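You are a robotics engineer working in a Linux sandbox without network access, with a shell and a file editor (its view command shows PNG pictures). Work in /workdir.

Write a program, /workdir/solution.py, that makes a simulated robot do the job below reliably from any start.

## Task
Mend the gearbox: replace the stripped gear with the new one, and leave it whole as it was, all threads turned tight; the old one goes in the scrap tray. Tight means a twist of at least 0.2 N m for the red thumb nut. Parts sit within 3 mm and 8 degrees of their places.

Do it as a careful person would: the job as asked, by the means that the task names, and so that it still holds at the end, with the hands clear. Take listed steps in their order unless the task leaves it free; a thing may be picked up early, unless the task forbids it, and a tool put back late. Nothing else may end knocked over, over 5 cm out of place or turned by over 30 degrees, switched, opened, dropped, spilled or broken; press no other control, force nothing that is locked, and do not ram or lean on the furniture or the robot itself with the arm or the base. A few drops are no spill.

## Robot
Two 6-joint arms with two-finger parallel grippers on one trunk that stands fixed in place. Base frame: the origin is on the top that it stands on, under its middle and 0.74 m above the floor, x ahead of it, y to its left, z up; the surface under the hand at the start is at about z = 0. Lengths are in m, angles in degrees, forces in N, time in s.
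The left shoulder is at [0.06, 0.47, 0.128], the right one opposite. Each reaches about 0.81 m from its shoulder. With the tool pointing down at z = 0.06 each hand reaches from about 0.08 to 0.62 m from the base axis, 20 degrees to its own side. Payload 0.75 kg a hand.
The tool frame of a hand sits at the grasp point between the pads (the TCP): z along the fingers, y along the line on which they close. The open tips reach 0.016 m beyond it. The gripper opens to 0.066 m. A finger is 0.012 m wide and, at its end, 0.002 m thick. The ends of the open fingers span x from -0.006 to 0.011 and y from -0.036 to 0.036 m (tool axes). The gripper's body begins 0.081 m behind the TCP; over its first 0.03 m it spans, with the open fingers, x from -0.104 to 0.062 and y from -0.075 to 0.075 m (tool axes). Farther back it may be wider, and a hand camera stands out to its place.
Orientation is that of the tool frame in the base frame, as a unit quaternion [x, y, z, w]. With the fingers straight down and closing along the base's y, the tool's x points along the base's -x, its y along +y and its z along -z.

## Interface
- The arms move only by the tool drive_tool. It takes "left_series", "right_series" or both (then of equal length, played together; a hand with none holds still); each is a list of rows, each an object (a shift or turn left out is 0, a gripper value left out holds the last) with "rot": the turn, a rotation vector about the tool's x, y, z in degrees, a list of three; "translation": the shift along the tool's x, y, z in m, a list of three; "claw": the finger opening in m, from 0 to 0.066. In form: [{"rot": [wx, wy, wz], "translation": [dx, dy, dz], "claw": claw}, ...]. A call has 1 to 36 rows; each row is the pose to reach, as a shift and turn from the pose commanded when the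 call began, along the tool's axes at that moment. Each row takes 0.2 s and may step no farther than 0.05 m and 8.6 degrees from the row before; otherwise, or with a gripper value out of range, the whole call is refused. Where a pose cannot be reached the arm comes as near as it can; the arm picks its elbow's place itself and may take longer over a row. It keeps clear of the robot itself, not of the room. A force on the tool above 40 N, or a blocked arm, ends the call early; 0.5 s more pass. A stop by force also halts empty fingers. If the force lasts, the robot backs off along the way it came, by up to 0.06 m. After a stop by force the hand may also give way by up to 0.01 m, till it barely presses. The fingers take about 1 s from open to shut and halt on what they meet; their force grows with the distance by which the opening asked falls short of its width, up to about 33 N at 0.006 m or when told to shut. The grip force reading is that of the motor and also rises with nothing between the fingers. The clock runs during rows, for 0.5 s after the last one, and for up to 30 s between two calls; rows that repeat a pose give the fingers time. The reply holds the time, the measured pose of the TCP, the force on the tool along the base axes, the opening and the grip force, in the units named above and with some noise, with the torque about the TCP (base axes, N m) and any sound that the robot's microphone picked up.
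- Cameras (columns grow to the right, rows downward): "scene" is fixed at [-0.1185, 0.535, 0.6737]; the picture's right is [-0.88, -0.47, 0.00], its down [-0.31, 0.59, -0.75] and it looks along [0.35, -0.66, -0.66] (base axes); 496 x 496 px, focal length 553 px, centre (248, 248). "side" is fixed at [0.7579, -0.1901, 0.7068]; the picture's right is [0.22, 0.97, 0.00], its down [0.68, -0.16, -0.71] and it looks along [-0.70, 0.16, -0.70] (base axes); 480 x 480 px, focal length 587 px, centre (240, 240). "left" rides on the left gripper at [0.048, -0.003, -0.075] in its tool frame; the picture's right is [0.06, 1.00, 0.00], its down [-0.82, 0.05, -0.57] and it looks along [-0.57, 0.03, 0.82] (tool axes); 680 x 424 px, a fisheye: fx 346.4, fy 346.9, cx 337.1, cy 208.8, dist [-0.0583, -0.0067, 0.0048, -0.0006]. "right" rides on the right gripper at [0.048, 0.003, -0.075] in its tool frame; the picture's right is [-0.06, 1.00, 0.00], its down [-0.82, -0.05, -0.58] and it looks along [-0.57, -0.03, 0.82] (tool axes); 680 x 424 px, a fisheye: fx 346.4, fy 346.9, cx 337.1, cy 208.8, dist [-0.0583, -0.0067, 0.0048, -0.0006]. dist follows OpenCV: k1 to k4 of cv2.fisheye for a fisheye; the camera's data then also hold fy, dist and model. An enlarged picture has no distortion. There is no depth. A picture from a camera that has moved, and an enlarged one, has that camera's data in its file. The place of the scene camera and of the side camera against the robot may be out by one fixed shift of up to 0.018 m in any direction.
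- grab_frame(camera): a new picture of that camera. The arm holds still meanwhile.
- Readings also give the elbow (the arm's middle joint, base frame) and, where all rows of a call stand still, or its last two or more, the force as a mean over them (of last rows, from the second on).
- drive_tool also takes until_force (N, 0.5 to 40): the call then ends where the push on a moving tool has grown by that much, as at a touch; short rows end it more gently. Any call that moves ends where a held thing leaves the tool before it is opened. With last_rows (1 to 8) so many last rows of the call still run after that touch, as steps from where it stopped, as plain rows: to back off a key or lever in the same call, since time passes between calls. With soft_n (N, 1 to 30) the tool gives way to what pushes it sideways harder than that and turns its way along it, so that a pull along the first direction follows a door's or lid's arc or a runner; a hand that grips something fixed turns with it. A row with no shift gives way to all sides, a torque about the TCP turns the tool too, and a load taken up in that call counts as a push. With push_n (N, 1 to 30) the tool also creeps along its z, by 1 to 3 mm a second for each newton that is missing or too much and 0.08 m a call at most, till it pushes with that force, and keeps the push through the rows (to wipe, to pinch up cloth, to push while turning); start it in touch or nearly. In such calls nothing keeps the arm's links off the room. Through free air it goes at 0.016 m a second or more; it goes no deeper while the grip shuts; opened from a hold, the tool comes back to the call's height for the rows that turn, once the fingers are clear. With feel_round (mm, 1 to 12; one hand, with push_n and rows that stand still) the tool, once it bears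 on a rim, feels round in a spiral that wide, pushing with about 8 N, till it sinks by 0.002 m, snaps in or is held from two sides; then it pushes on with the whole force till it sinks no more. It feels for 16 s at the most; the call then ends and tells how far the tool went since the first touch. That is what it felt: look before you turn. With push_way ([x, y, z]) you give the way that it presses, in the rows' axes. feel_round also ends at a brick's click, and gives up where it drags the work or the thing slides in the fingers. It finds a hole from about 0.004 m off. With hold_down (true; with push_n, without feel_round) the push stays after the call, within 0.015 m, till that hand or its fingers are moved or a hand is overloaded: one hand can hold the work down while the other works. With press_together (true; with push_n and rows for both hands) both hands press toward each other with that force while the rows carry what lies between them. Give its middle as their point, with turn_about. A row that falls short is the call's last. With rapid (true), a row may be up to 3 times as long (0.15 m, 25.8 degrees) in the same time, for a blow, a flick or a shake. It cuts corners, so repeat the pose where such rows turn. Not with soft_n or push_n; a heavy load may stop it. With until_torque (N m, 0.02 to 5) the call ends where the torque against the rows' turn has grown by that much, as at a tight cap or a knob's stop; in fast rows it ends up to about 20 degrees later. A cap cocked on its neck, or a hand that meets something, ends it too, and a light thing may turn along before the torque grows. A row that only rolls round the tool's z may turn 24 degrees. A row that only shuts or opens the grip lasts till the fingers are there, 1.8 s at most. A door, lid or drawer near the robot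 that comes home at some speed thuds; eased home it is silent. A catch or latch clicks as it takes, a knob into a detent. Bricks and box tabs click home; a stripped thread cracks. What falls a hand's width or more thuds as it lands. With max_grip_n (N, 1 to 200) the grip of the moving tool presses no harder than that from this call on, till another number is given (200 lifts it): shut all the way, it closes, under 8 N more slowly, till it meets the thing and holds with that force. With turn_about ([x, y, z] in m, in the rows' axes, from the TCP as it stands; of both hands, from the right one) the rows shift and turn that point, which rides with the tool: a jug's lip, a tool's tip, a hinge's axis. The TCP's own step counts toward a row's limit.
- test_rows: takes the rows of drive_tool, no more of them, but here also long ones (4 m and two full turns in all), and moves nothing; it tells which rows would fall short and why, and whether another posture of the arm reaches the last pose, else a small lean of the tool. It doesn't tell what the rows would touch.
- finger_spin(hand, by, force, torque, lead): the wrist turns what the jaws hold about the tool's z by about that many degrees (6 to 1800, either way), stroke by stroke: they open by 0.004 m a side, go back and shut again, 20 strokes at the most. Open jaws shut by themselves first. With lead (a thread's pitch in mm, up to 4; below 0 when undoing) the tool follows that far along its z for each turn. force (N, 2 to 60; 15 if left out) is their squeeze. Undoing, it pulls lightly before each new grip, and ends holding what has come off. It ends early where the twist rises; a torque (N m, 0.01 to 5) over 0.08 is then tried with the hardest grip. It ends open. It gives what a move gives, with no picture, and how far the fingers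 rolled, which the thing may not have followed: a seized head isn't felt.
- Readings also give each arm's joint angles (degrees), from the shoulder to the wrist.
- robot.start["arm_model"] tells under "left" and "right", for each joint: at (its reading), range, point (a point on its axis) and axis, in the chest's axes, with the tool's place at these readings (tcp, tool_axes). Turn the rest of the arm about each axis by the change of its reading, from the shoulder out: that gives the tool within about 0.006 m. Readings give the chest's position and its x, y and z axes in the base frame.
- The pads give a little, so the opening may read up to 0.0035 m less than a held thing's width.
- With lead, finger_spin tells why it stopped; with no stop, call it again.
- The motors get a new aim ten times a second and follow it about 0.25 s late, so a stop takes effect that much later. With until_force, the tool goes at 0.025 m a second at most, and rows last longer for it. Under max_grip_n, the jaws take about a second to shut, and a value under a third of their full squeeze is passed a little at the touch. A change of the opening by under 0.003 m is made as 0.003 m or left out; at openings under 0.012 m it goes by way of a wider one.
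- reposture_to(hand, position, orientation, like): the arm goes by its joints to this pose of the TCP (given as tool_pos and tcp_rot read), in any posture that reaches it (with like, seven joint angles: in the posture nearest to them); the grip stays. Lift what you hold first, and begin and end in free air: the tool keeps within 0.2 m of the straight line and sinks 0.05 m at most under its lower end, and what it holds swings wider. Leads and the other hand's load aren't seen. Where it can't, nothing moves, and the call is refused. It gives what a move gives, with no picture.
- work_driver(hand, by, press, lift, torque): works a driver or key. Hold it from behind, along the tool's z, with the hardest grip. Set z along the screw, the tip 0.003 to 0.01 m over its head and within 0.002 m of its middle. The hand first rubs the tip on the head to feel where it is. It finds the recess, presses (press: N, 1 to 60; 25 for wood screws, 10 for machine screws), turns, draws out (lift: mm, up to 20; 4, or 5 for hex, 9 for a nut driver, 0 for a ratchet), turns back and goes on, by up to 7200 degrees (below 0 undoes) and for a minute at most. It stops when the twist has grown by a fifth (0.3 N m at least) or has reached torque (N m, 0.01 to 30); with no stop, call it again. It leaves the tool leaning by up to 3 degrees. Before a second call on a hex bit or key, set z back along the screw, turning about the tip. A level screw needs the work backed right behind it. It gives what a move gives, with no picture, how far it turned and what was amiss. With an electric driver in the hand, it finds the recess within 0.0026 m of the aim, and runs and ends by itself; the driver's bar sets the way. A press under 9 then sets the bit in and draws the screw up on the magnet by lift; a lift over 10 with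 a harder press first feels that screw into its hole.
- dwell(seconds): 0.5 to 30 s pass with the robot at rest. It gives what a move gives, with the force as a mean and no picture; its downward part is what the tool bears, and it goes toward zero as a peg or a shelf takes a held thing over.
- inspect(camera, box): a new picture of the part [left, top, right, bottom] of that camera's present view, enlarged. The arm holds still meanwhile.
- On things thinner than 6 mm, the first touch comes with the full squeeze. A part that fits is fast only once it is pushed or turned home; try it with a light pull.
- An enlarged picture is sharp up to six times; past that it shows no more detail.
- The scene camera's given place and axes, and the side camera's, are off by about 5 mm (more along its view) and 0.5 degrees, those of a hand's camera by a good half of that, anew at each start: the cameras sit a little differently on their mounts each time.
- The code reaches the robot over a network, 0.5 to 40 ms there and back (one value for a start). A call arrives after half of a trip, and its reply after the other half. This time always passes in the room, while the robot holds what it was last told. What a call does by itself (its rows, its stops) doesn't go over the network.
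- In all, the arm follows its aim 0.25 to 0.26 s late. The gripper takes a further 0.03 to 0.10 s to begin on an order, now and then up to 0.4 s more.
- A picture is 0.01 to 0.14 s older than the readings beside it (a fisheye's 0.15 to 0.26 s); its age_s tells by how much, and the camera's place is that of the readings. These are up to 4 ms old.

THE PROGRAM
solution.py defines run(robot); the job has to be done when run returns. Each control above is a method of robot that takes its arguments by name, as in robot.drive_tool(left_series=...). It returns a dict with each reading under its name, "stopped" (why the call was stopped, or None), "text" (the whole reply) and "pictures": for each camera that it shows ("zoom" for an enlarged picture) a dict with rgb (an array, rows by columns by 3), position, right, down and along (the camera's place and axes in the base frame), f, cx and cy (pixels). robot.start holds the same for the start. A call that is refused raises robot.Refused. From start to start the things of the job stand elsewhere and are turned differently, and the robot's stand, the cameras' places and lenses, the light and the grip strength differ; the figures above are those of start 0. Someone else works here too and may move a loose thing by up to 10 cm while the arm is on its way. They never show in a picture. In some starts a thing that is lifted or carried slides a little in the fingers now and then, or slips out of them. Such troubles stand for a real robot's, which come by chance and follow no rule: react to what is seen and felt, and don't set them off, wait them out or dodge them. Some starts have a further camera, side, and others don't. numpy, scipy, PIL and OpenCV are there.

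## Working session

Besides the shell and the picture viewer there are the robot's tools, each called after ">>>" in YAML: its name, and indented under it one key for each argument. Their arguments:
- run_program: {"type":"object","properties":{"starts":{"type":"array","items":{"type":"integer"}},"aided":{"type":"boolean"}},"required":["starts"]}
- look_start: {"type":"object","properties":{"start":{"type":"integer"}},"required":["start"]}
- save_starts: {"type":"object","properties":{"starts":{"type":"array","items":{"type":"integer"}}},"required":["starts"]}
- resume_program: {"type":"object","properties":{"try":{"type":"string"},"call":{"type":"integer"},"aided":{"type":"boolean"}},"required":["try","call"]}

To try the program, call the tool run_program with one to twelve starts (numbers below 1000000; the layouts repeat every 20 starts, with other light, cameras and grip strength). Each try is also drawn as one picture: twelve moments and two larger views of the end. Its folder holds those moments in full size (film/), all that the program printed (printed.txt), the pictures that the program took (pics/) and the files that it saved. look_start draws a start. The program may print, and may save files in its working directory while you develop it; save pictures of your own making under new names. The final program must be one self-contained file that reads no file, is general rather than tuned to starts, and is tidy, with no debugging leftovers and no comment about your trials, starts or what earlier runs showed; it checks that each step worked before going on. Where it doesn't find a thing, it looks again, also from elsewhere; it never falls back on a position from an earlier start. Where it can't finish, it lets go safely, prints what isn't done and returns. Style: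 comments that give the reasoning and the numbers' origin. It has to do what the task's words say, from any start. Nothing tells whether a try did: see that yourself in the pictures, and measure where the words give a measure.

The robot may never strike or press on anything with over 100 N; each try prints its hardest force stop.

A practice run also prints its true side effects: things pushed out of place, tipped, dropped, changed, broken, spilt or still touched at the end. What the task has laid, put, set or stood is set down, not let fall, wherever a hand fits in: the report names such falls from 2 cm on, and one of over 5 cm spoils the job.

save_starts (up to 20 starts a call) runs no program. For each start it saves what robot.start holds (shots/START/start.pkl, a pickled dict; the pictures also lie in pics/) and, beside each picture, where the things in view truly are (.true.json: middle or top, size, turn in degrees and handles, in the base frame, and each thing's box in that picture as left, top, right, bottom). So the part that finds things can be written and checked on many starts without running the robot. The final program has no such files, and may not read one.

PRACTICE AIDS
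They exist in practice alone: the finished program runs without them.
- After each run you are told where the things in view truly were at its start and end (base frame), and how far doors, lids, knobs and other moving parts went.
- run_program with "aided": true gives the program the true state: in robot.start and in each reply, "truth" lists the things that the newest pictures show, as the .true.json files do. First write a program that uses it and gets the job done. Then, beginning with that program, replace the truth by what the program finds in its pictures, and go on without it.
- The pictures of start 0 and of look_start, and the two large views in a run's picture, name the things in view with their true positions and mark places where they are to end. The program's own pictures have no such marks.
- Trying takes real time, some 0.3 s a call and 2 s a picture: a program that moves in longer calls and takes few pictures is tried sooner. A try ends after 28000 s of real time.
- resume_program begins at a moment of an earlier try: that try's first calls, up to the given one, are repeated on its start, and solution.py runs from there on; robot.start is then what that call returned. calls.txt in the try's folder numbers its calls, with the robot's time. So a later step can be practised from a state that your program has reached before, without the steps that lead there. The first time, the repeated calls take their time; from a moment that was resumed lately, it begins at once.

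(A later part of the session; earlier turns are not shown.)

```bash
cd /workdir/dev/src; cat 10_geometry.py 20_view.py
```

```text
import cv2
import numpy as np
from scipy import ndimage
from scipy.spatial.transform import Rotation

UP = np.array([0.0, 0.0, 1.0])
DEG = np.pi / 180


class Trouble(Exception):
    """A step did not work. The caller tries again or gives the job up."""


# ---------------------------------------------------------------- rigid motions

def frame(turn=None, at=(0, 0, 0)):
    """4 x 4 pose from a rotation matrix and a position."""
    pose = np.eye(4)
    if turn is not None:
        pose[:3, :3] = turn
    pose[:3, 3] = at
    return pose


def rotation(vector):
    return cv2.Rodrigues(np.asarray(vector, float))[0]


def rotvec(matrix):
    return Rotation.from_matrix(matrix[:3, :3]).as_rotvec()


def flat(x, y, z=0.0, yaw=0.0):
    """Pose of something that stands level, turned by yaw."""
    return frame(rotation([0, 0, yaw]), (x, y, z))


def yaw_of(pose):
    return np.arctan2(pose[1, 0] - pose[0, 1], pose[0, 0] + pose[1, 1])


def tilt_of(pose):
    return np.arccos(np.clip(pose[2, 2], -1, 1))


def inverse(pose):
    return frame(pose[:3, :3].T, -pose[:3, :3].T @ pose[:3, 3])


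def carry(pose, points):
    return np.asarray(points, float) @ pose[:3, :3].T + pose[:3, 3]


def raised(pose, height):
    return frame(pose[:3, :3], pose[:3, 3] + height * UP)


def nudged(pose, step):
    """The pose shifted by step[:3] and turned about its own origin by step[3:]."""
    return frame(rotation(step[3:6]) @ pose[:3, :3], pose[:3, 3] + step[:3])


def gap(goal, pose):
    """The step that nudged() needs to bring pose to goal."""
    return np.r_[goal[:3, 3] - pose[:3, 3], rotvec(goal[:3, :3] @ pose[:3, :3].T)]


def squared_up(matrix):
    u, _, v = np.linalg.svd(np.asarray(matrix, float))
    return u @ v


def norm(v):
    return np.linalg.norm(v, axis=-1)


def wrapped(angle, period=2 * np.pi):
    return (angle + period / 2) % period - period / 2


def jacobian(fun, x, step=1e-5):
    base = fun(x)
    return base, np.stack([(fun(x + step * e) - base) / step for e in np.eye(len(x))], -1)


def lattice(*axes):
    """All combinations of the axes' values, one to a row."""
    return np.stack(np.meshgrid(*axes, indexing="ij"), -1).reshape(-1, len(axes)).astype(float)


def span(reach, step):
    """Values from -reach to reach, with 0 among them."""
    n = int(np.ceil(reach / step - 1e-9))
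    return np.arange(-n, n + 1) * step


class Belief:
    """One joint Gaussian estimate of all that the pictures calibrate, in named blocks."""

    def __init__(self):
        self.x, self.cov, self.blocks = np.zeros(0), np.zeros((0, 0)), {}

    def add(self, name, spread):
        self.blocks[name] = slice(len(self.x), len(self.x) + len(spread))
        self.x, self.cov = np.pad(self.x, (0, len(spread))), np.pad(self.cov, (0, len(spread)))
        self.loosen(name, spread)

    def of(self, name, x=None):
        return (self.x if x is None else x)[self.blocks[name]]

    def loosen(self, name, spread, keep=1.0):
        """Keeps that share of a block's value and adds fresh uncertainty to it."""
        block = self.blocks[name]
        self.x[block] *= keep
        self.cov[block] *= keep
        self.cov[:, block] *= keep
        self.cov[block, block] += np.diag(np.square(spread))


# ---------------------------------------------------------------- pictures

class View:
    """One picture with its lens. `pose` is the camera's place: as read, until a better one is known."""

    def __init__(self, picture):
        self.rgb = cv2.GaussianBlur(picture["rgb"].astype(np.float32), (0, 0), 0.6)
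        self.size = np.array(self.rgb.shape[1::-1])
        axes = np.array([picture["right"], picture["down"], picture["along"]]).T
        self.pose = frame(squared_up(axes), picture["position"])
        self.focal = np.array([picture["f"], picture.get("fy", picture["f"])])
        self.centre = np.array([picture["cx"], picture["cy"]]) - 0.5  # array indices name the pixels' middles
        self.dist = picture["dist"] if picture.get("model") == "fisheye" else None
        self.free = np.ones(self.rgb.shape[:2], np.uint8)
        self.fits = []  # DEV
        if self.dist is not None:
            # The fisheye's round border lies about 345 px from its centre.
            self.free[:] = 0
            cv2.circle(self.free, tuple(int(c) for c in self.centre), 330, 1, -1)

    def _bend(self, angle):
        a, k = angle * angle, self.dist
        return 1 + a * (k[0] + a * (k[1] + a * (k[2] + a * k[3])))

    def pixels(self, points):
        """Where points, given in the camera's frame, lie in the picture."""
        xy, z = points[..., :2], points[..., 2:]
        if self.dist is None:
            return self.centre + self.focal * xy / np.maximum(z, 1e-4)
        radius = norm(xy)[..., None] + 1e-12
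        angle = np.minimum(np.arctan2(radius, z), 1.5)
        return self.centre + self.focal * xy / radius * angle * self._bend(angle)

    def project(self, points):
        """The same for points in the base frame."""
        return self.pixels(carry(inverse(self.pose), points))

    def ground(self, pixels, height):
        """Where the pixels' rays meet the level plane at that height."""
        xy = (np.asarray(pixels, float) - self.centre) / self.focal
        radius = norm(xy)[..., None] + 1e-12
        angle = np.arctan(radius)
        if self.dist is not None:
            for _ in range(8):
                angle = radius / self._bend(angle)
        rays = np.concatenate([xy / radius * np.sin(angle), np.cos(angle)], -1) @ self.pose[:3, :3].T
        return self.pose[:3, 3] + rays * (height - self.pose[2, 3]) / np.minimum(rays[..., 2:], -1e-3)

    def colours(self, pixels):
        p = np.asarray(pixels, np.float32).reshape(-1, 2)
        grid = np.pad(p, ((0, -len(p) % 256), (0, 0))).reshape(-1, 256, 2)  # remap wants a picture-shaped map
        found = cv2.remap(self.rgb, grid, None, cv2.INTER_LINEAR, borderMode=cv2.BORDER_REPLICATE)
        return found.reshape(-1, 3)[:len(p)].reshape(np.shape(pixels)[:-1] + (3,))

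    def shows(self, pixels, margin=3):
        """Which pixels lie in the picture and are not hidden by the hand or its load."""
        inside = np.all((pixels >= margin) & (pixels < self.size - margin), -1)
        p = np.clip(pixels, 0, self.size - 1).astype(int)
        return inside & (self.free[p[..., 1], p[..., 0]] > 0)

    def hide(self, points, grow=3):
        """Marks the convex hull of points (base frame) as hidden."""
        hull = cv2.convexHull(np.clip(self.project(points), -5000, 5000).astype(np.int32))
        cv2.fillConvexPoly(self.free, hull, 0)
        cv2.polylines(self.free, [hull], True, 0, 2 * grow)


def light(rgb):
    return rgb.mean(-1) + 8


def tint(rgb, name):
    """How strongly a colour leans to a hue, whatever the brightness (grey is 0)."""
    r, g, b = rgb[..., 0], rgb[..., 1], rgb[..., 2]
    lead = {"green": lambda: g - np.maximum(r, b), "blue": lambda: b - np.maximum(r, g),
            "red": lambda: r - np.maximum(g, b), "yellow": lambda: np.minimum(r, g) - b}[name]()
    return lead / light(rgb)


def is_mat(rgb):
    return (tint(rgb, "green") > 0.12) & (light(rgb) > 35)


# ---------------------------------------------------------------- fitting outlines

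# Kinds of edge: the mix of red, green and blue that falls from inside to
# outside, and a test of the colours on the two sides. The further kind "any"
# takes whatever change of colour it meets.
EDGE_KINDS = {
    "on_mat": ((0.5, -1, 0.5), lambda i, o: is_mat(o) & (tint(i, "green") < 0.6 * tint(o, "green"))),
    "pale": ((0.33, 0.34, 0.33), lambda i, o: (light(i) > 1.3 * light(o)) & (tint(i, "yellow") < 0.2)
             & (np.maximum(tint(o, "blue"), tint(o, "red")) < 0.3)),
    "brass": ((0.5, 0.5, -1), lambda i, o: (tint(i, "yellow") > 0.18) & (tint(o, "yellow") < 0.6 * tint(i, "yellow"))),
    "blue": ((-0.5, -0.5, 1), lambda i, o: (tint(i, "blue") > 0.25) & (tint(o, "blue") < 0.6 * tint(i, "blue"))),
    "red": ((1, -0.5, -0.5), lambda i, o: (tint(i, "red") > 0.4) & (tint(o, "red") < 0.5 * tint(i, "red"))),
    "dark": ((-0.33, -0.34, -0.33), lambda i, o: light(o) > 1.25 * light(i)),
}


class Edges:
    """Points on a model's edges, each with its tangent, its outward side and its kind."""

    FIELDS = ("points", "along", "out", "kind")

    def __init__(self, pieces):
        for k, name in enumerate(self.FIELDS):
            setattr(self, name, np.concatenate([piece[k] for piece in pieces]))

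    def only(self, keep):
        return Edges([[getattr(self, name)[keep] for name in self.FIELDS]])

    def moved(self, pose):
        turn = pose[:3, :3].T
        return carry(pose, self.points), self.along @ turn, self.out @ turn, self.kind


def edge_piece(points, along, out, kind):
    along, out = np.broadcast_to(along, points.shape), np.broadcast_to(out, points.shape)
    return points, along, out, np.array([kind] * len(points), object)


def line_edge(a, b, out, kind, spacing=0.003):
    a, b = np.asarray(a, float), np.asarray(b, float)
    n = max(2, int(norm(b - a) / spacing))
    return edge_piece(a + (np.arange(n)[:, None] + 0.5) / n * (b - a), (b - a) / norm(b - a), np.array(out, float), kind)


def radial(angles):
    return np.c_[np.cos(angles), np.sin(angles), 0 * angles]


def hole_edge(centre, radius, n=12):
    out = radial(np.arange(n) * 2 * np.pi / n)
    return edge_piece(centre + radius * out, np.cross(UP, out), -out, "any")


def seek_edges(view, edges, reach):
    """Searches across edges (camera frame). Gives the pixels found, their normals, and which were found and shown."""
    at = view.pixels(edges.points)
    along = view.pixels(edges.points + 1e-4 * edges.along) - at
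    along /= norm(along)[:, None] + 1e-12
    normal = np.c_[-along[:, 1], along[:, 0]]
    normal *= np.sign(np.sum(normal * (view.pixels(edges.points + 1e-4 * edges.out) - at), 1))[:, None]
    # Half-pixel steps; the slope is taken over 2 px and the two sides' colours 2.5 px away.
    offsets = np.arange(-reach - 3, reach + 3.01, 0.5)
    across = at[:, None] + offsets[:, None] * normal[:, None]
    profile = sum(view.colours(across + s * along[:, None]) for s in (-0.8, 0, 0.8)) / 3
    slope, allowed = np.zeros((len(at), len(offsets) - 10)), np.zeros((len(at), len(offsets) - 10), bool)
    for kind in set(edges.kind):
        these = edges.kind == kind
        p = profile[these]
        change = p[:, 3:-7] - p[:, 7:-3]
        if kind == "any":
            slope[these], allowed[these] = norm(change) / np.sqrt(3), True
        else:
            mix, test = EDGE_KINDS[kind]
            slope[these], allowed[these] = change @ np.array(mix, np.float32), test(p[:, :-10], p[:, 10:])
    offsets = offsets[5:-5]
    peak = (slope[:, 1:-1] >= slope[:, :-2]) & (slope[:, 1:-1] > slope[:, 2:]) & (slope[:, 1:-1] > 3)
    score = slope[:, 1:-1] * (peak & allowed[:, 1:-1]) / (1 + (offsets[1:-1] / reach) ** 2)
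    rows, best = np.arange(len(at)), score.argmax(1) + 1
    a, b, c = (slope[rows, best + k] for k in (-1, 0, 1))
    shift = offsets[best] + 0.25 * (a - c) / np.minimum(a - 2 * b + c, -1e-6)
    found = at + np.clip(shift, -reach, reach)[:, None] * normal
    shown = view.shows(at)
    return found, normal, (score.max(1) > 0) & view.shows(found) & shown, shown


class Fit:
    """Result of fit_edges: parameters, their covariance, and how many and what share of the edges were met."""

    def __init__(self, x, cov, met=0, share=0.0):
        self.x, self.cov, self.met, self.share = x, cov, met, share


def fit_edges(view, models, place, x, cov, reaches, guess=None):
    """Moves rigid bodies until their edges lie on the picture's.

    place(x) gives each body's pose in the camera's frame, and its model gives
    its Edges as an eye at some place sees them. x and cov are the prior;
    `reaches` are the search ranges in pixels, round by round.
    """
    prior, mean = np.linalg.inv(cov), x
    x = np.array(x if guess is None else guess, float)
    for reach in reaches:
        poses = place(x)
        bodies = [model(inverse(pose)[:3, 3]) for model, pose in zip(models, poses)]
        found, normal, valid, shown = seek_edges(view, Edges([b.moved(p) for b, p in zip(bodies, poses)]), reach)
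        if valid.sum() < 8:
            return Fit(mean, cov)

        def misses(v):
            points = np.vstack([carry(pose, body.points) for body, pose in zip(bodies, place(v))])
            return np.sum((view.pixels(points) - found) * normal, 1)

        miss, slope = jacobian(misses, x)
        for scale in np.maximum(0.5, reach * np.array([0.5, 0.3, 0.15])):
            # Robust weights: a wrong edge far from the model has almost no pull.
            # Neighbouring samples share their errors, so each counts as 1.5 px at best.
            weight = valid / (1 + (miss / scale) ** 2) ** 2 / max(scale, 1.5) ** 2
            information = slope.T @ (slope * weight[:, None]) + prior
            x = x - np.linalg.solve(information, slope.T @ (weight * miss) + prior @ (x - mean))
            miss = misses(x)
    met = valid & (np.abs(miss) < 1.0)
    fit = Fit(x, np.linalg.inv(information), int(met.sum()), met.sum() / max(shown.sum(), 1))
    fit.debug = (view.pixels(np.vstack([carry(p, b.points) for b, p in zip(bodies, place(x))])), valid, shown, miss)  # DEV
    return fit


def outline_scores(view, edges, poses, across):
    """For each pose (camera frame): how plainly the colour changes across the model's edges, from 0 to 1."""
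    samples = np.stack([edges.points - across * edges.out, edges.points + across * edges.out])
    at = view.pixels(np.einsum("nij,kpj->knpi", poses[:, :3, :3], samples, optimize=True) + poses[:, None, :3, 3])
    inside, outside = view.colours(at)
    change, shown = norm(inside - outside), view.shows(at).all(0)
    # A pose that shows few of its edges must not win by chance.
    return (change / (change + 0.3 * light(inside + outside)) * shown).sum(1) / (shown.sum(1) + 0.15 * len(edges.points))
```

```bash
cd /workdir/dev/src; cat 30_models.py
```

```text
# ---------------------------------------------------------------- solids

# A solid is an upright prism with a rounded rectangle as its plan:
# (x, y, half length, half width, rounding radius, bottom, top). The rounding
# adds to the rectangle, so a cylinder has half sizes of zero.

def pillar(x, y, radius, bottom, top):
    return x, y, 0.0, 0.0, radius, bottom, top


def block(x0, x1, y0, y1, bottom, top):
    return (x0 + x1) / 2, (y0 + y1) / 2, (x1 - x0) / 2, (y1 - y0) / 2, 0.0, bottom, top


def plan_distances(solids, points):
    """Seen from above: the distance of each point (column) from each solid (row); below zero inside."""
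    s = np.asarray(solids, float)[:, None]
    side = np.abs(points[:, :2] - s[..., :2]) - s[..., 2:4]
    return norm(np.maximum(side, 0)) + np.minimum(side.max(-1), 0) - s[..., 4]


def hidden_by(solids, eye, points, margin=0.001):
    """Which points the solids hide from an eye above them: each sight line is tried at several heights."""
    hidden = np.zeros(len(points), bool)
    ray = (eye - points) / np.maximum(eye[2] - points[:, 2:], 1e-3)
    for x, y, dx, dy, radius, bottom, top in solids:
        heights = np.linspace(bottom, top, 2 + int((top - bottom) / 0.004))[:, None]
        climb = heights - points[:, 2]
        side = np.abs(points[:, :2] + climb[..., None] * ray[:, :2] - (x, y)) - (dx, dy)
        hidden |= ((climb > 0.0015) & (norm(np.maximum(side, 0)) < radius + margin)).any(0)
    return hidden


def skin(solids, spacing=0.008):
    """Points on the upper and lower rims of the solids."""
    points = []
    for x, y, dx, dy, radius, bottom, top in solids:
        out = radial(np.arange(24) * 15 * DEG + 0.01)[:, :2]
        corners = (x, y) + np.sign(out) * (dx, dy) + radius * out
        for a, b in zip(corners, np.roll(corners, -1, 0)):
            line = np.linspace(a, b, int(np.ceil(norm(b - a) / spacing)), endpoint=False)
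            points += [(*p, z) for p in line for z in (bottom, top)]
    return np.array(points)


def box_outline(eye, centre, half, top, bottom, kind, corner=0.0, spacing=0.003):
    """Outline of a level box: its foot on the sides that face the eye, its top on the others."""
    pieces = []
    for axis in (0, 1):
        for sign in (-1, 1):
            out, along = sign * np.eye(3)[axis], np.eye(3)[1 - axis] * (half[1 - axis] - corner - 0.0005)
            middle = np.r_[centre, 0] + out * half[axis]
            middle[2] = bottom if (eye - middle) @ out > 0 else top
            pieces.append(line_edge(middle - along, middle + along, out, kind, spacing))
    return pieces


# ---------------------------------------------------------------- the gearbox

# All sizes in this section and the next were measured in close pictures.
# Gearbox frame: on the bench under the bridge's middle, y along the bridge
# toward the motor's end, x toward the motor's side.
STUD_Y, STUD_TOP, POST_TOP = (0.084, -0.084), 0.092, 0.065
SHAFT_Y, SHAFT_TOP, SHOULDER_Z = (0.034, -0.002, -0.038), 0.076, (0.020, 0.031, 0.042)
BRIDGE_TOP = 0.074
FIXTURE = block(-0.044, 0.099, -0.126, 0.126, 0.0, 0.014)
CASE_SOLIDS = [pillar(0, y, 0.0075, 0.014, POST_TOP) for y in STUD_Y] \
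    + [pillar(0, y, 0.003, POST_TOP, STUD_TOP) for y in STUD_Y] \
    + [pillar(0, y, 0.007, 0.014, z) for y, z in zip(SHAFT_Y, SHOULDER_Z)] \
    + [pillar(0, y, 0.003, z, SHAFT_TOP) for y, z in zip(SHAFT_Y, SHOULDER_Z)] \
    + [block(0.028, 0.095, 0.046, 0.079, 0.010, 0.043), block(-0.013, 0.028, 0.057, 0.067, 0.020, 0.031)]  # motor, worm
MAST = [pillar(0, 0, 0.046, 0, 0.035), pillar(0, 0, 0.035, 0, 0.075), pillar(0, 0, 0.022, 0, 0.9)]  # the robot's own, base frame
# The six brass blocks leave the case 1.4 mm of play each way: (x, y, half sizes).
BLOCKS = [(x, y, 0.0042, 0.0133) for x in (-0.0374, 0.0374) for y in (-0.026, 0.026)] \
    + [(0.0, y, 0.0123, 0.0042) for y in (-0.1035, 0.1035)]


def fixture_edges(eye):
    pieces = box_outline(eye, (0.0275, 0), (0.0714, 0.1259), 0.007, 0.002, "on_mat")
    for x, y, dx, dy in BLOCKS:
        pieces += box_outline(eye, (x, y), (dx, dy), 0.0145, 0.0145, "brass", spacing=0.002)
    return Edges(pieces)


def case_edges(eye):
    return Edges(box_outline(eye, (0, 0), (0.032, 0.098), 0.014, 0.014, "pale", 0.008, 0.002))


# ---------------------------------------------------------------- the loose parts

# A part's frame lies in the middle of its underside, with z up.

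class Wheel:
    """A toothed or lobed disc with a bore. `profile` is half a tooth: (radius, share of the pitch from its middle)."""

    def __init__(self, teeth, profile, thickness, solids, **sizes):
        self.__dict__.update(sizes)
        self.period, self.thickness, self.solids, self.height = 2 * np.pi / teeth, thickness, solids, solids[-1][-1]
        self.plan = solids[:1]
        radius, share = np.array(profile).T
        self.radii = np.tile(np.r_[radius[::-1], radius], teeth)
        self.angles = (np.arange(teeth)[:, None] + np.r_[-share[::-1], share]).ravel() * self.period
        corners = self.radii[:, None] * radial(self.angles)
        step = np.roll(corners, -1, 0) - corners
        along = step / norm(step)[:, None]
        self.rim = Edges([edge_piece(corners + step / 2, along, np.cross(along, UP), "any")])

    def edges(self, eye):
        """The upper rim and the bore, and the lower rim where the sight line passes the teeth."""
        probe = self.rim.points + 0.0003 * self.rim.out
        sight = probe + np.linspace(0, self.thickness / eye[2], 8)[:, None, None] * (eye - probe)
        rim = np.interp(np.arctan2(sight[..., 1], sight[..., 0]), self.angles, self.radii, period=2 * np.pi)
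        foot = self.rim.only((norm(sight[..., :2]) > rim).all(0) & (np.sum((eye - probe) * self.rim.out, 1) > 0.1 * eye[2]))
        edges = Edges([foot.moved(np.eye(4)), self.rim.moved(flat(0, 0, self.thickness)), hole_edge(self.height * UP, 0.0033, 24)])
        return edges.only(~hidden_by(self.solids[1:], eye, edges.points)) if self.solids[1:] else edges


# `across` is the width where the fingers take it, `tip_height` how high their
# ends stay over its underside, and `grip_height` the middle of what they touch.
# A gear is taken by its pinion or hexagon hub, which no neighbour covers.
GEAR = Wheel(34, [(0.0265, 0.125), (0.0237, 0.37)], 0.010, [pillar(0, 0, 0.0265, 0, 0.010), pillar(0, 0, 0.012, 0.010, 0.022)],
             across=0.019, tip_height=0.0118, grip_height=0.017, pin_top=SHAFT_TOP)
NUT = Wheel(8, [(0.0139, 0.04), (0.0139, 0.13), (0.0132, 0.27), (0.0127, 0.42)], 0.015, [pillar(0, 0, 0.014, 0, 0.015)],
            across=0.026, tip_height=0.0025, grip_height=0.009, pin_top=STUD_TOP)


class Bridge:
    """The bearing bridge, along y. Its label lies toward +y, and its holes fit that way only."""
    period, height, thickness, across, tip_height, grip_height = 2 * np.pi, 0.009, 0.009, 0.030, 0.0013, 0.005
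    pin_top = STUD_TOP
    solids = plan = [(0, 0, 0.005, 0.088, 0.010, 0, 0.009)]
    label = np.array([0, 0.059, 0.009])
    holes = [hole_edge(np.array([0, y, 0.009]), 0.0034) for y in STUD_Y + SHAFT_Y]

    def edges(self, eye):
        return Edges(box_outline(eye, (0, 0), (0.015, 0.098), 0.0085, 0.0005, "blue", 0.010) + self.holes)


class Tray:
    period, height, thickness, floor = np.pi, 0.030, 0.030, 0.004
    plan = [block(-0.065, 0.065, -0.055, 0.055, 0, 0.03)]
    solids = [block(x, x + 0.006, -0.055, 0.055, 0, 0.03) for x in (-0.065, 0.059)] \
        + [block(-0.065, 0.065, y, y + 0.006, 0, 0.03) for y in (-0.055, 0.049)]

    def edges(self, eye):
        return Edges(box_outline(eye, (0, 0), (0.065, 0.055), 0.030, 0.0, "red", 0.004, 0.004))


BRIDGE, TRAY = Bridge(), Tray()


# ---------------------------------------------------------------- the hand

# The finger's outline in the tool frame, triangulated from pictures at several
# openings: (x, y outward from the pad's face, z).
TIP_FRONT, TIP_BACK = (0.0087, -0.0001, 0.0152), (-0.0012, -0.0001, 0.0152)
OUTER_EDGE = (0.0087, 0.0018, 0.0152), (0.0135, 0.0122, -0.0088)
INNER_EDGE_END = (-0.0142, 0.0035, -0.0208)
TIP = np.array([0.0037, 0.0, 0.0156])  # the middle between the fingers' ends
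TIP_HALF_WIDTH = 0.005
# Sections of a finger, (z, x from, x to, y from, y to), and the boxes of the
# hand's body, (x, y and z ranges), both read from side views.
FINGER_SECTIONS = np.array([(0.0156, -0.0012, 0.0087, 0, 0.002), (-0.039, -0.021, 0.023, 0.005, 0.025),
                            (-0.050, -0.023, 0.031, 0.006, 0.0265), (-0.072, -0.016, 0.024, 0.007, 0.0265)])
BODY_BOXES = [((-0.016, 0.025), (-0.075, 0.075), (-0.100, -0.070)),  # rail
              ((0.025, 0.064), (-0.012, 0.012), (-0.092, -0.068)),  # camera
              ((-0.110, -0.036), (-0.025, 0.025), (-0.142, -0.096)),  # housing on the back
              ((-0.036, 0.030), (-0.030, 0.030), (-0.230, -0.085))]  # motor and wrist
BODY_POINTS = np.vstack([lattice(*[np.linspace(a, b, 2 + int((b - a) / d)) for (a, b), d in zip(box, (0.014, 0.014, 0.05))])
                         for box in BODY_BOXES])
FINGER_SKIN = np.array([(x, y, z) for z in np.linspace(0.0156, -0.072, 23)
                        for x0, x1, y0, y1 in [[np.interp(-z, -FINGER_SECTIONS[:, 0], c) for c in FINGER_SECTIONS.T[1:]]]
                        for x in np.linspace(x0, x1, 2 + int((x1 - x0) / 0.006)) for y in (y0, y1)])


def on_finger(points, side, width):
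    return (np.asarray(points, float) + (0, width / 2, 0)) * (1, side, 1)


def finger_edges(width):
    pieces = []
    for side in (-1, 1):
        front, back, end, a, b = on_finger([TIP_FRONT, TIP_BACK, INNER_EDGE_END, *OUTER_EDGE], side, width)
        pieces += [line_edge(a, b, (0.5, side * 0.5, 0.5), "dark", 0.001),
                   line_edge(front - [0.001, 0, 0], back + [0.001, 0, 0], (0, -side * 0.7, 0.7), "dark", 0.0007),
                   line_edge(back, end, (-0.7, -side * 0.7, 0), "dark", 0.0015)]
    return Edges(pieces)


def hide_fingers(view, tool, width):
    """Masks both fingers, each as a blade and a root."""
    blade = [TIP_FRONT, TIP_BACK, OUTER_EDGE[0], (0.0165, 0.019, -0.024), (-0.0175, 0.0044, -0.030), (-0.0285, 0.0075, -0.060)]
    root = [(0.0165, 0.005, -0.024), (0.020, 0.005, -0.032), (0.020, 0.030, -0.032), (0.020, 0.070, -0.032),
            (-0.0285, 0.0075, -0.060), (0.015, 0.070, -0.068), (0.015, 0.008, -0.068)]
    for side in (-1, 1):
        for shape in (blade, root):
            view.hide(carry(tool, on_finger(shape, side, width)))
```

```bash
cd /workdir/dev/src; cat 50_arm.py
```

```text
# ---------------------------------------------------------------- the arms

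LOG = []  # DEV
def about(axis, angles):
    """Rotation matrices about the y (1) or z (2) axis, for any shape of angles."""
    a, b = (axis + 1) % 3, (axis + 2) % 3
    turn = np.zeros(np.shape(angles) + (3, 3))
    turn[..., axis, axis] = 1
    turn[..., a, a] = turn[..., b, b] = np.cos(angles)
    turn[..., b, a] = np.sin(angles)
    turn[..., a, b] = -turn[..., b, a]
    return turn


def hand_turn(yaw, lean=0.0):
    """Tool orientation. At yaw 0 the fingers close along y and the camera is on the -x side.

    A lean turns the tool about the closing line, so the pads stay upright;
    above zero it moves the wrist away from the camera's side.
    """
    return about(2, yaw) @ about(1, np.pi + np.asarray(lean))


class Chain:
    """Kinematics of one arm (waist, shoulder, elbow, roll, pitch, roll), sized from the robot's own model."""

    JOINTS = [0, 1, 3, 4, 5, 6]  # the third of the seven readings is a dummy
    # The robot's guard against itself halts the waist at 77 degrees, and near
    # zero pitch the two rolls fall into line. Plans keep clear of both.
    WAIST_LIMIT, LEAST_PITCH = 75.5 * DEG, 15 * DEG

    def __init__(self, start, side):
        model = start["arm_model"][side]
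        points = np.array(model["point"])[self.JOINTS]
        self.shoulder = points[1] + start["chest position"]
        self.sense = np.sign(model["axis"][0][2])
        upper = points[2] - points[1]
        self.upper, self.fore, self.hand = norm(upper), norm(points[4] - points[2]), norm(model["tcp"] - points[4])
        ahead = np.cross(model["axis"][1], UP)
        self.crook = np.arctan2(upper @ ahead, upper[2]) - model["at"][1] * DEG
        self.low, self.high = (np.radians(model["range"])[self.JOINTS] + (4 * DEG, -4 * DEG)).T
        self.high[0], self.low[4] = self.WAIST_LIMIT, self.LEAST_PITCH

    def links(self, q):
        """The elbow's and the wrist's places and the tool's orientation."""
        waist = about(2, self.sense * q[0])
        forearm = waist @ about(1, q[1] + q[2])
        elbow = self.shoulder + self.upper * waist @ (np.sin(q[1] + self.crook), 0, np.cos(q[1] + self.crook))
        turn = forearm @ about(2, self.sense * q[3]) @ about(1, q[4]) @ about(2, self.sense * q[5])
        return elbow, elbow + self.fore * forearm[:, 2], turn

    def pose(self, q):
        _, wrist, turn = self.links(q)
        return frame(turn, wrist + self.hand * turn[:, 2])

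    def joints(self, poses):
        """Joint angles, elbow up, for one pose or a stack. Out of reach, the arm comes out straight."""
        x, y, z = np.moveaxis(poses[..., :3, 3] - self.hand * poses[..., :3, 2] - self.shoulder, -1, 0)
        a, b, waist = self.upper, self.fore, np.arctan2(y, x)
        bend = np.arccos(np.clip((x * x + y * y + z * z - a * a - b * b) / (2 * a * b), -1, 1))
        rise = np.arctan2(np.hypot(x, y), z) - np.arctan2(b * np.sin(bend), a + b * np.cos(bend))
        w = np.swapaxes(about(2, waist) @ about(1, rise + bend), -1, -2) @ poses[..., :3, :3]
        rolls = np.arctan2(w[..., 1, 2], w[..., 0, 2]), np.arctan2(w[..., 2, 1], -w[..., 2, 0])
        return np.stack([self.sense * waist, rise - self.crook, bend + self.crook,
                         self.sense * rolls[0], np.arccos(np.clip(w[..., 2, 2], -1, 1)), self.sense * rolls[1]], -1)

    def allows(self, q, leeway=0.0):
        bent = q[..., 2] - self.crook > 25 * DEG - 10 * leeway  # a nearly straight arm cannot correct its reach
        return np.all((q >= self.low - leeway) & (q <= self.high + leeway), -1) & bent & (np.abs(q[..., 3]) < 80 * DEG)


class Arm:
    """Moves one arm by its joints, allowing for their friction and for what the pictures calibrate.

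    The true joint angles are the read ones plus offsets that stay the same
    through a job. What these do not explain is a small "local" error of the
    tool's pose, which is forgotten as the hand moves on.
    """

    LOCAL = np.r_[[0.0006] * 3, [0.15 * DEG] * 3]

    def __init__(self, robot, side, belief):
        self.robot, self.side, self.belief = robot, side, belief
        self.chain = Chain(robot.start, side)
        belief.add((side, "joints"), np.radians([0.6, 0.6, 0.7, 2.5, 2.5, 2.5]))
        belief.add((side, "mount"), [0.003] * 3 + [0.005] * 3)
        belief.add((side, "local"), self.LOCAL)
        self.sign = s = 1 if side == "left" else -1
        self.mount = frame(squared_up([[s * 0.060, -0.8165, -0.5743], [0.9982, s * 0.049, s * 0.0347], [0, -0.5753, 0.818]]),
                           (0.0477, -s * 0.003, -0.075))
        self.q = None
        self.note(robot.start)
        self.aim, self.aim_known = self.q + self.sag(self.q), False
        # How far an aim must lead before its joint slides, backward and forward; every free move refines it.
        self.slip = np.outer((-1, 1), np.radians([0.15, 0.9, 0.5, 0.15, 0.25, 0.25]))

    def note(self, reply):
        """Takes in a reply. Joint angles (read to 0.1 degree) and tool pose (0.1 mm) refine each other."""
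        q = np.radians(reply[self.side + "_joint angles"])[Chain.JOINTS]
        read = frame(Rotation.from_quat(reply[self.side + "_tcp_rot"]).as_matrix(), reply[self.side + "_tool_pos"])
        miss, slope = jacobian(lambda v: np.repeat([1e4, 500], 3) * gap(read, self.chain.pose(v)), q)
        q -= np.linalg.solve(slope.T @ slope + np.eye(6) / (0.1 * DEG) ** 2, slope.T @ miss)
        if self.q is not None:
            keep = np.exp(-norm(q - self.q) / (40 * DEG))
            self.belief.loosen((self.side, "local"), self.LOCAL * np.sqrt(1 - keep ** 2), keep)
        self.q, self.width, self.stopped = q, reply[self.side + "_width"], reply.get("stopped")
        self.force, self.torque = np.array(reply[self.side + "_force"]), np.array(reply[self.side + "_torque"])
        self.reply = reply  # DEV

    def tool_at(self, q, x=None):
        return nudged(self.chain.pose(q + self.belief.of((self.side, "joints"), x)), self.belief.of((self.side, "local"), x))

    @property
    def tool(self):
        return self.tool_at(self.q)

    def lens(self, x=None):
        """The camera's pose in the tool's frame."""
        return nudged(self.mount, self.belief.of((self.side, "mount"), x))

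    def joints_for(self, goals):
        local = self.belief.of((self.side, "local"))
        goals = np.array(goals, float)
        goals[..., :3, :3] = rotation(-local[3:]) @ goals[..., :3, :3]
        goals[..., :3, 3] -= local[:3]
        return self.chain.joints(goals) - self.belief.of((self.side, "joints"))

    def play(self, aims, claw=None, **options):
        """Sends joint aims as rows, cut finer where a step is more than a row may take."""
        path = [self.aim]
        for aim in aims:
            step = gap(self.chain.pose(aim), self.chain.pose(path[-1]))
            most = 23 * DEG if np.array_equal(aim[:5], path[-1][:5]) else 8 * DEG
            path += list(np.linspace(path[-1], aim, 1 + int(max(1, np.ceil(norm(step[:3]) / 0.045), np.ceil(norm(step[3:]) / most))))[1:])
        for first in range(1, len(path), 36):
            origin, rows, turn = inverse(self.chain.pose(self.aim)), [], np.zeros(3)
            for aim in path[first:first + 36]:
                step = origin @ self.chain.pose(aim)
                short = rotvec(step)
                turn = min(short, short * (1 - 2 * np.pi / max(norm(short), 1e-9)), key=lambda v: norm(v - turn))
                rows.append({"translation": step[:3, 3].round(6).tolist(), "rot": np.degrees(turn).round(4).tolist()})
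                if claw is not None:
                    rows[-1]["claw"] = float(claw)
            self.note(self.robot.drive_tool(**{self.side + "_series": rows}, **options))
            self.aim = aim.copy()
            LOG.append((self.side, np.array(path[first - 1:first + 36]), self.q, self.force, self.torque, self.width, self.stopped))  # DEV
            if self.stopped:
                # After a stop the robot's aim lies on the way of the rows, as far along as the tool got.
                way = np.vstack([np.linspace(a, b, 20) for a, b in zip(path[first - 1:first + 35], path[first:first + 36])])
                self.aim, self.aim_known = way[norm(way - self.q).argmin()], False
                return

    def restate_aim(self):
        """Rows count from the robot's last aim, which it never tells. In free air, this sets it outright."""
        pose = self.chain.pose(self.q + self.sag(self.q))
        try:
            self.note(self.robot.reposture_to(hand=self.side, position=pose[:3, 3].tolist(), like=np.degrees(np.insert(self.q, 2, 0)).tolist(),
                                              orientation=Rotation.from_matrix(pose[:3, :3]).as_quat().tolist()))
            self.aim, self.aim_known = self.chain.joints(pose), True
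        except self.robot.Refused:
            pass  # the guess is near enough to go on with, and the next crossing tries again

    def sag(self, q):
        """Aim minus angle that holds the arm's weight, from the shoulder's and the elbow's lag at many reaches."""
        upper, fore = np.sin(q[1] + self.chain.crook), np.sin(q[1] + q[2])
        return np.radians([0, -0.85 * upper - 0.95 * fore, -0.3 * fore, 0, 0, 0])

    def follow(self, path, touching=False, rest=2, **options):
        """Leads the joints along a path, each aim running ahead of its joint by the slip.

        With a `claw` the fingers move first. `rest` rows then hold still, and
        unless the tool is `touching` something, the lag left refines the slip.
        """
        stands, way, aims = self.q, np.full(6, -1), []
        lead = np.clip(self.aim - self.q - self.sag(self.q), *(self.slip + 0.15 * np.outer((1, -1), self.slip[1] - self.slip[0])))
        for q in path:
            moves = np.abs(q - stands) > np.radians([0.04, 0.06, 0.06, 0.12, 0.12, 0.2])
            way, stands = np.where(moves, q > stands, way), np.where(moves, q, stands)
            lead = np.where(moves, self.slip[way, range(6)], lead)
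            if not aims and len(path) > 1:
                aims.append(self.q + self.sag(self.q) + lead)  # take up the slack first, so that all joints start together
            aims.append(stands + self.sag(stands) + lead)
        self.play([self.aim] * ("claw" in options) + aims + aims[-1:] * rest, **options)
        if rest and not touching and not self.stopped:
            lag = self.aim - self.q - self.sag(self.q)
            for j in np.flatnonzero(way >= 0):
                self.slip[way[j], j] += 0.5 * (lag[j] - self.slip[way[j], j])
            lack = np.maximum(self.slip[0] - self.slip[1] + 0.1 * DEG, 0)
            self.slip += np.outer((-0.5, 0.5), lack)

    def line(self, goal, step=0.02, **options):
        """Moves the tool straight to a pose, `step` metres to a row."""
        start = self.tool
        way = gap(goal, start)
        n = int(max(1, np.ceil(norm(way[:3]) / step), np.ceil(norm(way[3:]) / (6 * DEG))))
        self.follow(self.joints_for([nudged(start, way * (k + 1) / n) for k in range(n)]), **options)

    def settle(self, goal, across=0.0008, tries=6):
        """Works the tool onto a pose in free air. Says whether it is there, to `across` sideways."""
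        for n in range(tries + 1):
            miss = gap(goal @ frame(at=TIP), self.tool @ frame(at=TIP))
            there = norm(miss[:2]) < across and abs(miss[2]) < 2 * across and norm(miss[3:]) < 0.4 * DEG + 5 * across
            if there or n == tries:
                return there
            self.follow([self.joints_for(goal)])

    def grip(self, opening, **options):
        self.play([self.aim], claw=opening, **options)

    def picture(self):
        """A new picture, with the fingers masked. The pause lets the picture's age pass with the arm at rest."""
        self.note(self.robot.dwell(seconds=0.5))
        view = View(self.robot.grab_frame(camera=self.side)["pictures"][self.side])
        view.arm, view.q, view.width = self, self.q, self.width
        view.pose = self.tool @ self.lens()
        hide_fingers(view, self.tool, self.width)
        return view
```

```bash
cd /workdir/dev/src; cat 60_sight.py
```

```text
# ---------------------------------------------------------------- what the robot knows of the bench

def is_pale(rgb, mat):
    return (np.ptp(rgb, axis=-1) < 0.3 * light(rgb)) & ~is_mat(rgb) & (light(rgb) > 0.95 * mat)


def is_black(rgb, mat):
    return (np.ptp(rgb, axis=-1) < 0.35 * light(rgb)) & ~is_mat(rgb) & (light(rgb) < 0.95 * mat)


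def is_brown(rgb, mat):
    return (tint(rgb, "red") > 0.15) & (tint(rgb, "yellow") > 0.1)


def is_red(rgb, mat=None):
    return (tint(rgb, "red") > 0.4) & (tint(rgb, "yellow") < 0.15)


def is_blue(rgb, mat=None):
    return tint(rgb, "blue") > 0.25


class Part:
    """A loose thing. It is on its `seat` in the gearbox, in a `hand`, or lies at `pose` (None while it is lost)."""

    def __init__(self, name, model, colour, seat=None):
        self.name, self.model, self.colour, self.seat = name, model, colour, seat
        self.seated, self.hand, self.in_hand, self.pose = seat is not None, None, None, None
        self.near = None  # where it was last known to be


def refine(view, model, pose, spread, reach, rise, turn):
    """Fits a model to the picture near a pose (base frame). Gives the pose and the fit.

    Teeth and lobes repeat, so a search first finds the right one: `reach`
    sideways, `rise` along the line of sight and `turn` about the upright.
    The fit, with the prior `spread`, starts from the best few finds.
    """
    camera, eye = inverse(view.pose), carry(inverse(pose), view.pose[:3, 3])
    edges = model.edges(eye)
    shown = np.flatnonzero(view.shows(view.project(carry(pose, edges.points))))
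    if len(shown) < 20:
        return pose, Fit(np.zeros(6), None)
    sparse = edges.only(np.random.default_rng(0).permutation(shown)[:120])
    radius, step = norm(sparse.points[:, :2]).max(), max(2.5 * norm(eye) / view.focal[0], 0.0007)
    tries = lattice(span(reach, step), span(reach, step), span(rise, step * norm(eye) / radius),
                    span(min(turn, model.period / 2 - step / radius / 2), step / radius))
    poses = np.tile(np.eye(4), (len(tries), 1, 1))
    poses[:, :3, :3] = about(2, tries[:, 3])
    poses[:, :3, 3] = tries[:, :3] + tries[:, 2:3] * np.r_[eye[:2] / eye[2], 0]
    poses = pose @ poses
    scores = np.concatenate([outline_scores(view, sparse, camera @ poses[k:k + 2000], 0.6 * step) for k in range(0, len(poses), 2000)])
    fits = [fit_edges(view, [model.edges], lambda x: [camera @ nudged(pose, x)], np.zeros(6), np.diag(np.square(spread)),
                      (4, 3, 2), gap(poses[k], pose)) for k in np.argsort(-scores)[:3]]
    fit = max(fits, key=lambda f: f.met)
    return nudged(pose, fit.x), fit


class Ground:
    """The bench from above: where pictures showed bare mat, and how high all else may stand."""

    CELL = 0.0025

    def __init__(self):
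        self.corner = np.array([-0.1, -0.6])
        self.shape = (320, 480)
        self.points = np.c_[self.corner + self.CELL * lattice(*map(np.arange, self.shape)), np.zeros(np.prod(self.shape))]
        self.forget()

    def forget(self):
        self.ever_bare, self.now_bare = np.zeros((2, *self.shape), bool)
        self.heights = np.zeros(self.shape)

    def cells(self, points):
        return tuple(np.moveaxis(np.clip((points[..., :2] - self.corner) / self.CELL + 0.5, 0, np.add(self.shape, -1)).astype(int), -1, 0))

    def sample(self, view, height=0.0):
        """The picture's colours on a level plane, and which cells it shows no flatter than 25 degrees."""
        sight = self.points + height * UP - view.pose[:3, 3]
        at = view.pixels(sight @ view.pose[:3, :3])
        shown = view.shows(at) & (-sight[:, 2] > 0.42 * norm(sight))
        return view.colours(at).reshape(*self.shape, 3), shown.reshape(self.shape)

    def take_in(self, view):
        colours, shown = self.sample(view)
        bare = is_mat(colours) & shown
        self.ever_bare |= bare
        self.now_bare[shown] = bare[shown]

    def covered(self, bodies, margin):
        inside = [plan_distances(solids, carry(inverse(pose), self.points)).min(0) < margin for pose, solids in bodies]
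        return np.any(inside, 0).reshape(self.shape)

    def raise_unknown(self, known):
        """Whatever is neither mat nor known may be the leaflet, which leans away from the robot at 60 degrees."""
        unknown = ndimage.binary_opening(~(self.ever_bare | self.covered(known, 0.010)), np.ones((7, 7)))
        unknown[:self.cells(np.array([0.07, 0]))[0]] = False  # behind the shoulders there is only the robot
        height = np.zeros(self.shape[1])
        for k, row in enumerate(unknown):
            self.heights[k] = height = row * np.clip(height + 1.8 * self.CELL, 0.02, 0.28)
        self.heights = ndimage.maximum_filter(self.heights, 5)

    def likeness(self, view, model, colour, height):
        """Scores places and turns, 0 to 1, by how the model's plan has the colour and its surroundings do not."""
        colours, shown = self.sample(view, height)
        mat = shown & is_mat(colours)
        field = (shown * (colour(colours, np.median(light(colours[mat])) if mat.any() else 100) - 0.5)).astype(np.float32)
        radius = norm(skin(model.plan)[:, :2]).max()
        offsets = span(radius + 0.03, self.CELL)
        around = lattice(offsets, offsets, [0])
        best, turns = np.zeros(self.shape), np.zeros(self.shape)
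        for yaw in [0] if isinstance(model, Wheel) else np.arange(0, np.pi, 0.006 / radius):
            distance = plan_distances(model.plan, carry(flat(0, 0, 0, -yaw), around)).min(0)
            inside, ring = distance < -0.002, np.abs(distance - 0.005 - 0.4 * model.thickness) < 0.004
            kernel = (inside / inside.sum() - ring / ring.sum()).reshape(len(offsets), -1)
            score = cv2.filter2D(field, -1, kernel, borderType=cv2.BORDER_CONSTANT)
            turns, best = np.where(score > best, yaw, turns), np.maximum(score, best)
        peaks = np.flatnonzero((best > 0.45) & (best == ndimage.maximum_filter(best, 15)))
        return sorted(((best.flat[k], flat(*self.points[k, :2], 0, turns.flat[k])) for k in peaks), key=lambda find: -find[0])


class Sight:
    """Calibration and the places of things, as the hand cameras show them."""

    def __init__(self, robot):
        self.belief = Belief()
        self.ground = Ground()
        self.arms = [Arm(robot, side, self.belief) for side in ("left", "right")]
        self.belief.add("fixture", [0.03, 0.03, 0.1])
        self.found = False
        self.belief.add("case", [0.0008, 0.0008, 0.4 * DEG])
        seats = [flat(0, y, z) for y, z in zip(SHAFT_Y, SHOULDER_Z)]
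        self.old = Part("stripped gear", GEAR, is_brown, seats[0])
        self.new = Part("new gear", GEAR, is_pale, seats[0])
        self.new.seated = False
        self.middle = Part("middle gear", GEAR, is_black, seats[1])
        self.output = Part("output gear", GEAR, is_pale, seats[2])
        self.bridge = Part("bridge", BRIDGE, is_blue, flat(0, 0, POST_TOP))
        self.nuts = [Part(name + " nut", NUT, is_red, flat(0, y, BRIDGE_TOP)) for name, y in zip(("first", "second"), STUD_Y)]
        self.tray = Part("scrap tray", TRAY, is_red)
        self.parts = [self.old, self.new, self.middle, self.output, self.bridge, *self.nuts, self.tray]

    def fixture(self, x=None):
        a, b, yaw = self.belief.of("fixture", x)
        return flat(a, b, 0, yaw)

    def gearbox(self, x=None):
        a, b, yaw = self.belief.of("case", x)
        return self.fixture(x) @ flat(a, b, 0, yaw)

    def pose_of(self, part):
        if part.hand:
            return part.hand.tool @ part.in_hand
        return self.gearbox() @ part.seat if part.seated else part.pose

    def gearbox_solids(self, without=None):
        """The case and what is seated in it, in the gearbox's frame."""
        shifts = [(p.model.solids, p.seat[:3, 3]) for p in self.parts if p.seated and p is not without]
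        return CASE_SOLIDS + [np.add(solid, (x, y, 0, 0, 0, z, z)) for solids, (x, y, z) in shifts for solid in solids]

    def bodies(self, without=None):
        """Everything of known shape that stands on the bench, as (pose, solids)."""
        loose = [(p.pose, p.model.solids) for p in self.parts if not (p.seated or p.hand or p.pose is None or p is without)]
        return [(np.eye(4), MAST), (self.gearbox(), [FIXTURE] + self.gearbox_solids(without))] + loose

    def place_camera(self, view):
        view.pose = view.arm.tool_at(view.q) @ view.arm.lens()

    def sight_fingers(self, view):
        """Finds how the camera sits on the hand from the fingers' outline."""
        edges = finger_edges(view.width)
        bare, view.free = view.free, np.ones_like(view.free)
        fit = fit_edges(view, [lambda eye: edges], lambda x: [inverse(view.arm.lens(x))], self.belief.x, self.belief.cov, (20, 8, 4, 3))
        view.free = bare
        view.fits.append(fit)  # DEV
        return self.accept(view, fit, 0.75)

    def accept(self, view, fit, share):
        if fit.share < share or fit.met < 40:
            return False
        self.belief.x, self.belief.cov = fit.x, fit.cov
        self.place_camera(view)
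        return True

    def sight_gearbox(self, view, guess=None):
        """Fits the fixture and the case; this calibrates the arm as well. Says whether they were seen."""
        solids, arm = self.gearbox_solids(), view.arm

        def unhidden(outline):
            def model(eye):
                edges = outline(eye)
                return edges.only(~hidden_by(solids, eye, edges.points))
            return model

        def place(x):
            camera = inverse(arm.tool_at(view.q, x) @ arm.lens(x))
            return camera @ self.fixture(x), camera @ self.gearbox(x)

        for reaches in ((8, 4, 3), (24, 12, 6, 3, 3)):
            fit = fit_edges(view, [unhidden(fixture_edges), unhidden(case_edges)], place, self.belief.x, self.belief.cov, reaches, guess)
            view.fits.append(fit)  # DEV
            if self.accept(view, fit, 0.65):
                return True
        return False

    def discover_gearbox(self, view):
        """Finds the shut gearbox from far, by its blue bridge with a red nut on each end."""
        for _, pose in self.ground.likeness(view, BRIDGE, lambda rgb, mat: is_blue(rgb) | is_red(rgb), BRIDGE_TOP)[:3]:
            pose, fit = refine(view, BRIDGE, raised(pose, POST_TOP), np.r_[[0.01] * 3, 0.01, 0.01, 0.1], 0.006, 0, 3 * DEG)
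            for flip in (0, np.pi) if fit.share > 0.3 else ():
                before, guess = self.belief.x, self.belief.x.copy()
                found = np.r_[pose[:2, 3], wrapped(yaw_of(pose) + flip)]
                if not self.found:
                    self.belief.x = guess
                self.belief.of("fixture", guess)[:] = found
                if self.sight_gearbox(view, guess):
                    self.found = True
                    return True
                self.belief.x = before
        return False

    def sight_part(self, view, part, reach=0.006, rise=0.0):
        """Fits a part where it is thought to be. Gives its pose, or None if it is not seen there."""
        pose, fit = refine(view, part.model, self.pose_of(part), np.r_[0.005, 0.005, 0.002 + rise, [0.5 * DEG] * 2, 30 * DEG],
                           reach, rise, np.pi if isinstance(part.model, Wheel) else 4 * DEG)
        view.fits.append(fit)  # DEV
        return pose if fit.share > 0.55 and fit.met >= 30 else None

    def suspects(self, view, part):
        """Places where the picture has the part's colour and size, on the mat and not taken by another part."""
        finds = self.ground.likeness(view, part.model, part.colour, part.model.thickness / 2)
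        others = [self.pose_of(p) for p in self.parts if p is not part and p.model is part.model and not p.hand]
        ring = (norm(skin(part.model.plan)[:, :2]).max() + 0.012) * radial(np.arange(24) * 15 * DEG)
        return [(score, pose) for score, pose in finds
                if self.ground.ever_bare[self.ground.cells(pose[:3, 3] + ring)].mean() > 0.4
                and all(other is None or norm(other[:2, 3] - pose[:2, 3]) > 0.015 for other in others)]

    def sight_load(self, view, part, reach=0.003):
        """Fits the held part in the fingers. Says whether it was seen there."""
        tool = view.arm.tool_at(view.q)
        pose, fit = refine(view, part.model, tool @ part.in_hand, np.r_[[0.002] * 3, [2 * DEG] * 2, 30 * DEG], reach, reach, 2 * DEG if part.model is BRIDGE else np.pi)
        view.fits.append(fit)  # DEV
        seen = fit.share > 0.6 and fit.met >= 25
        if seen:
            part.in_hand = inverse(tool) @ pose
        return seen
```

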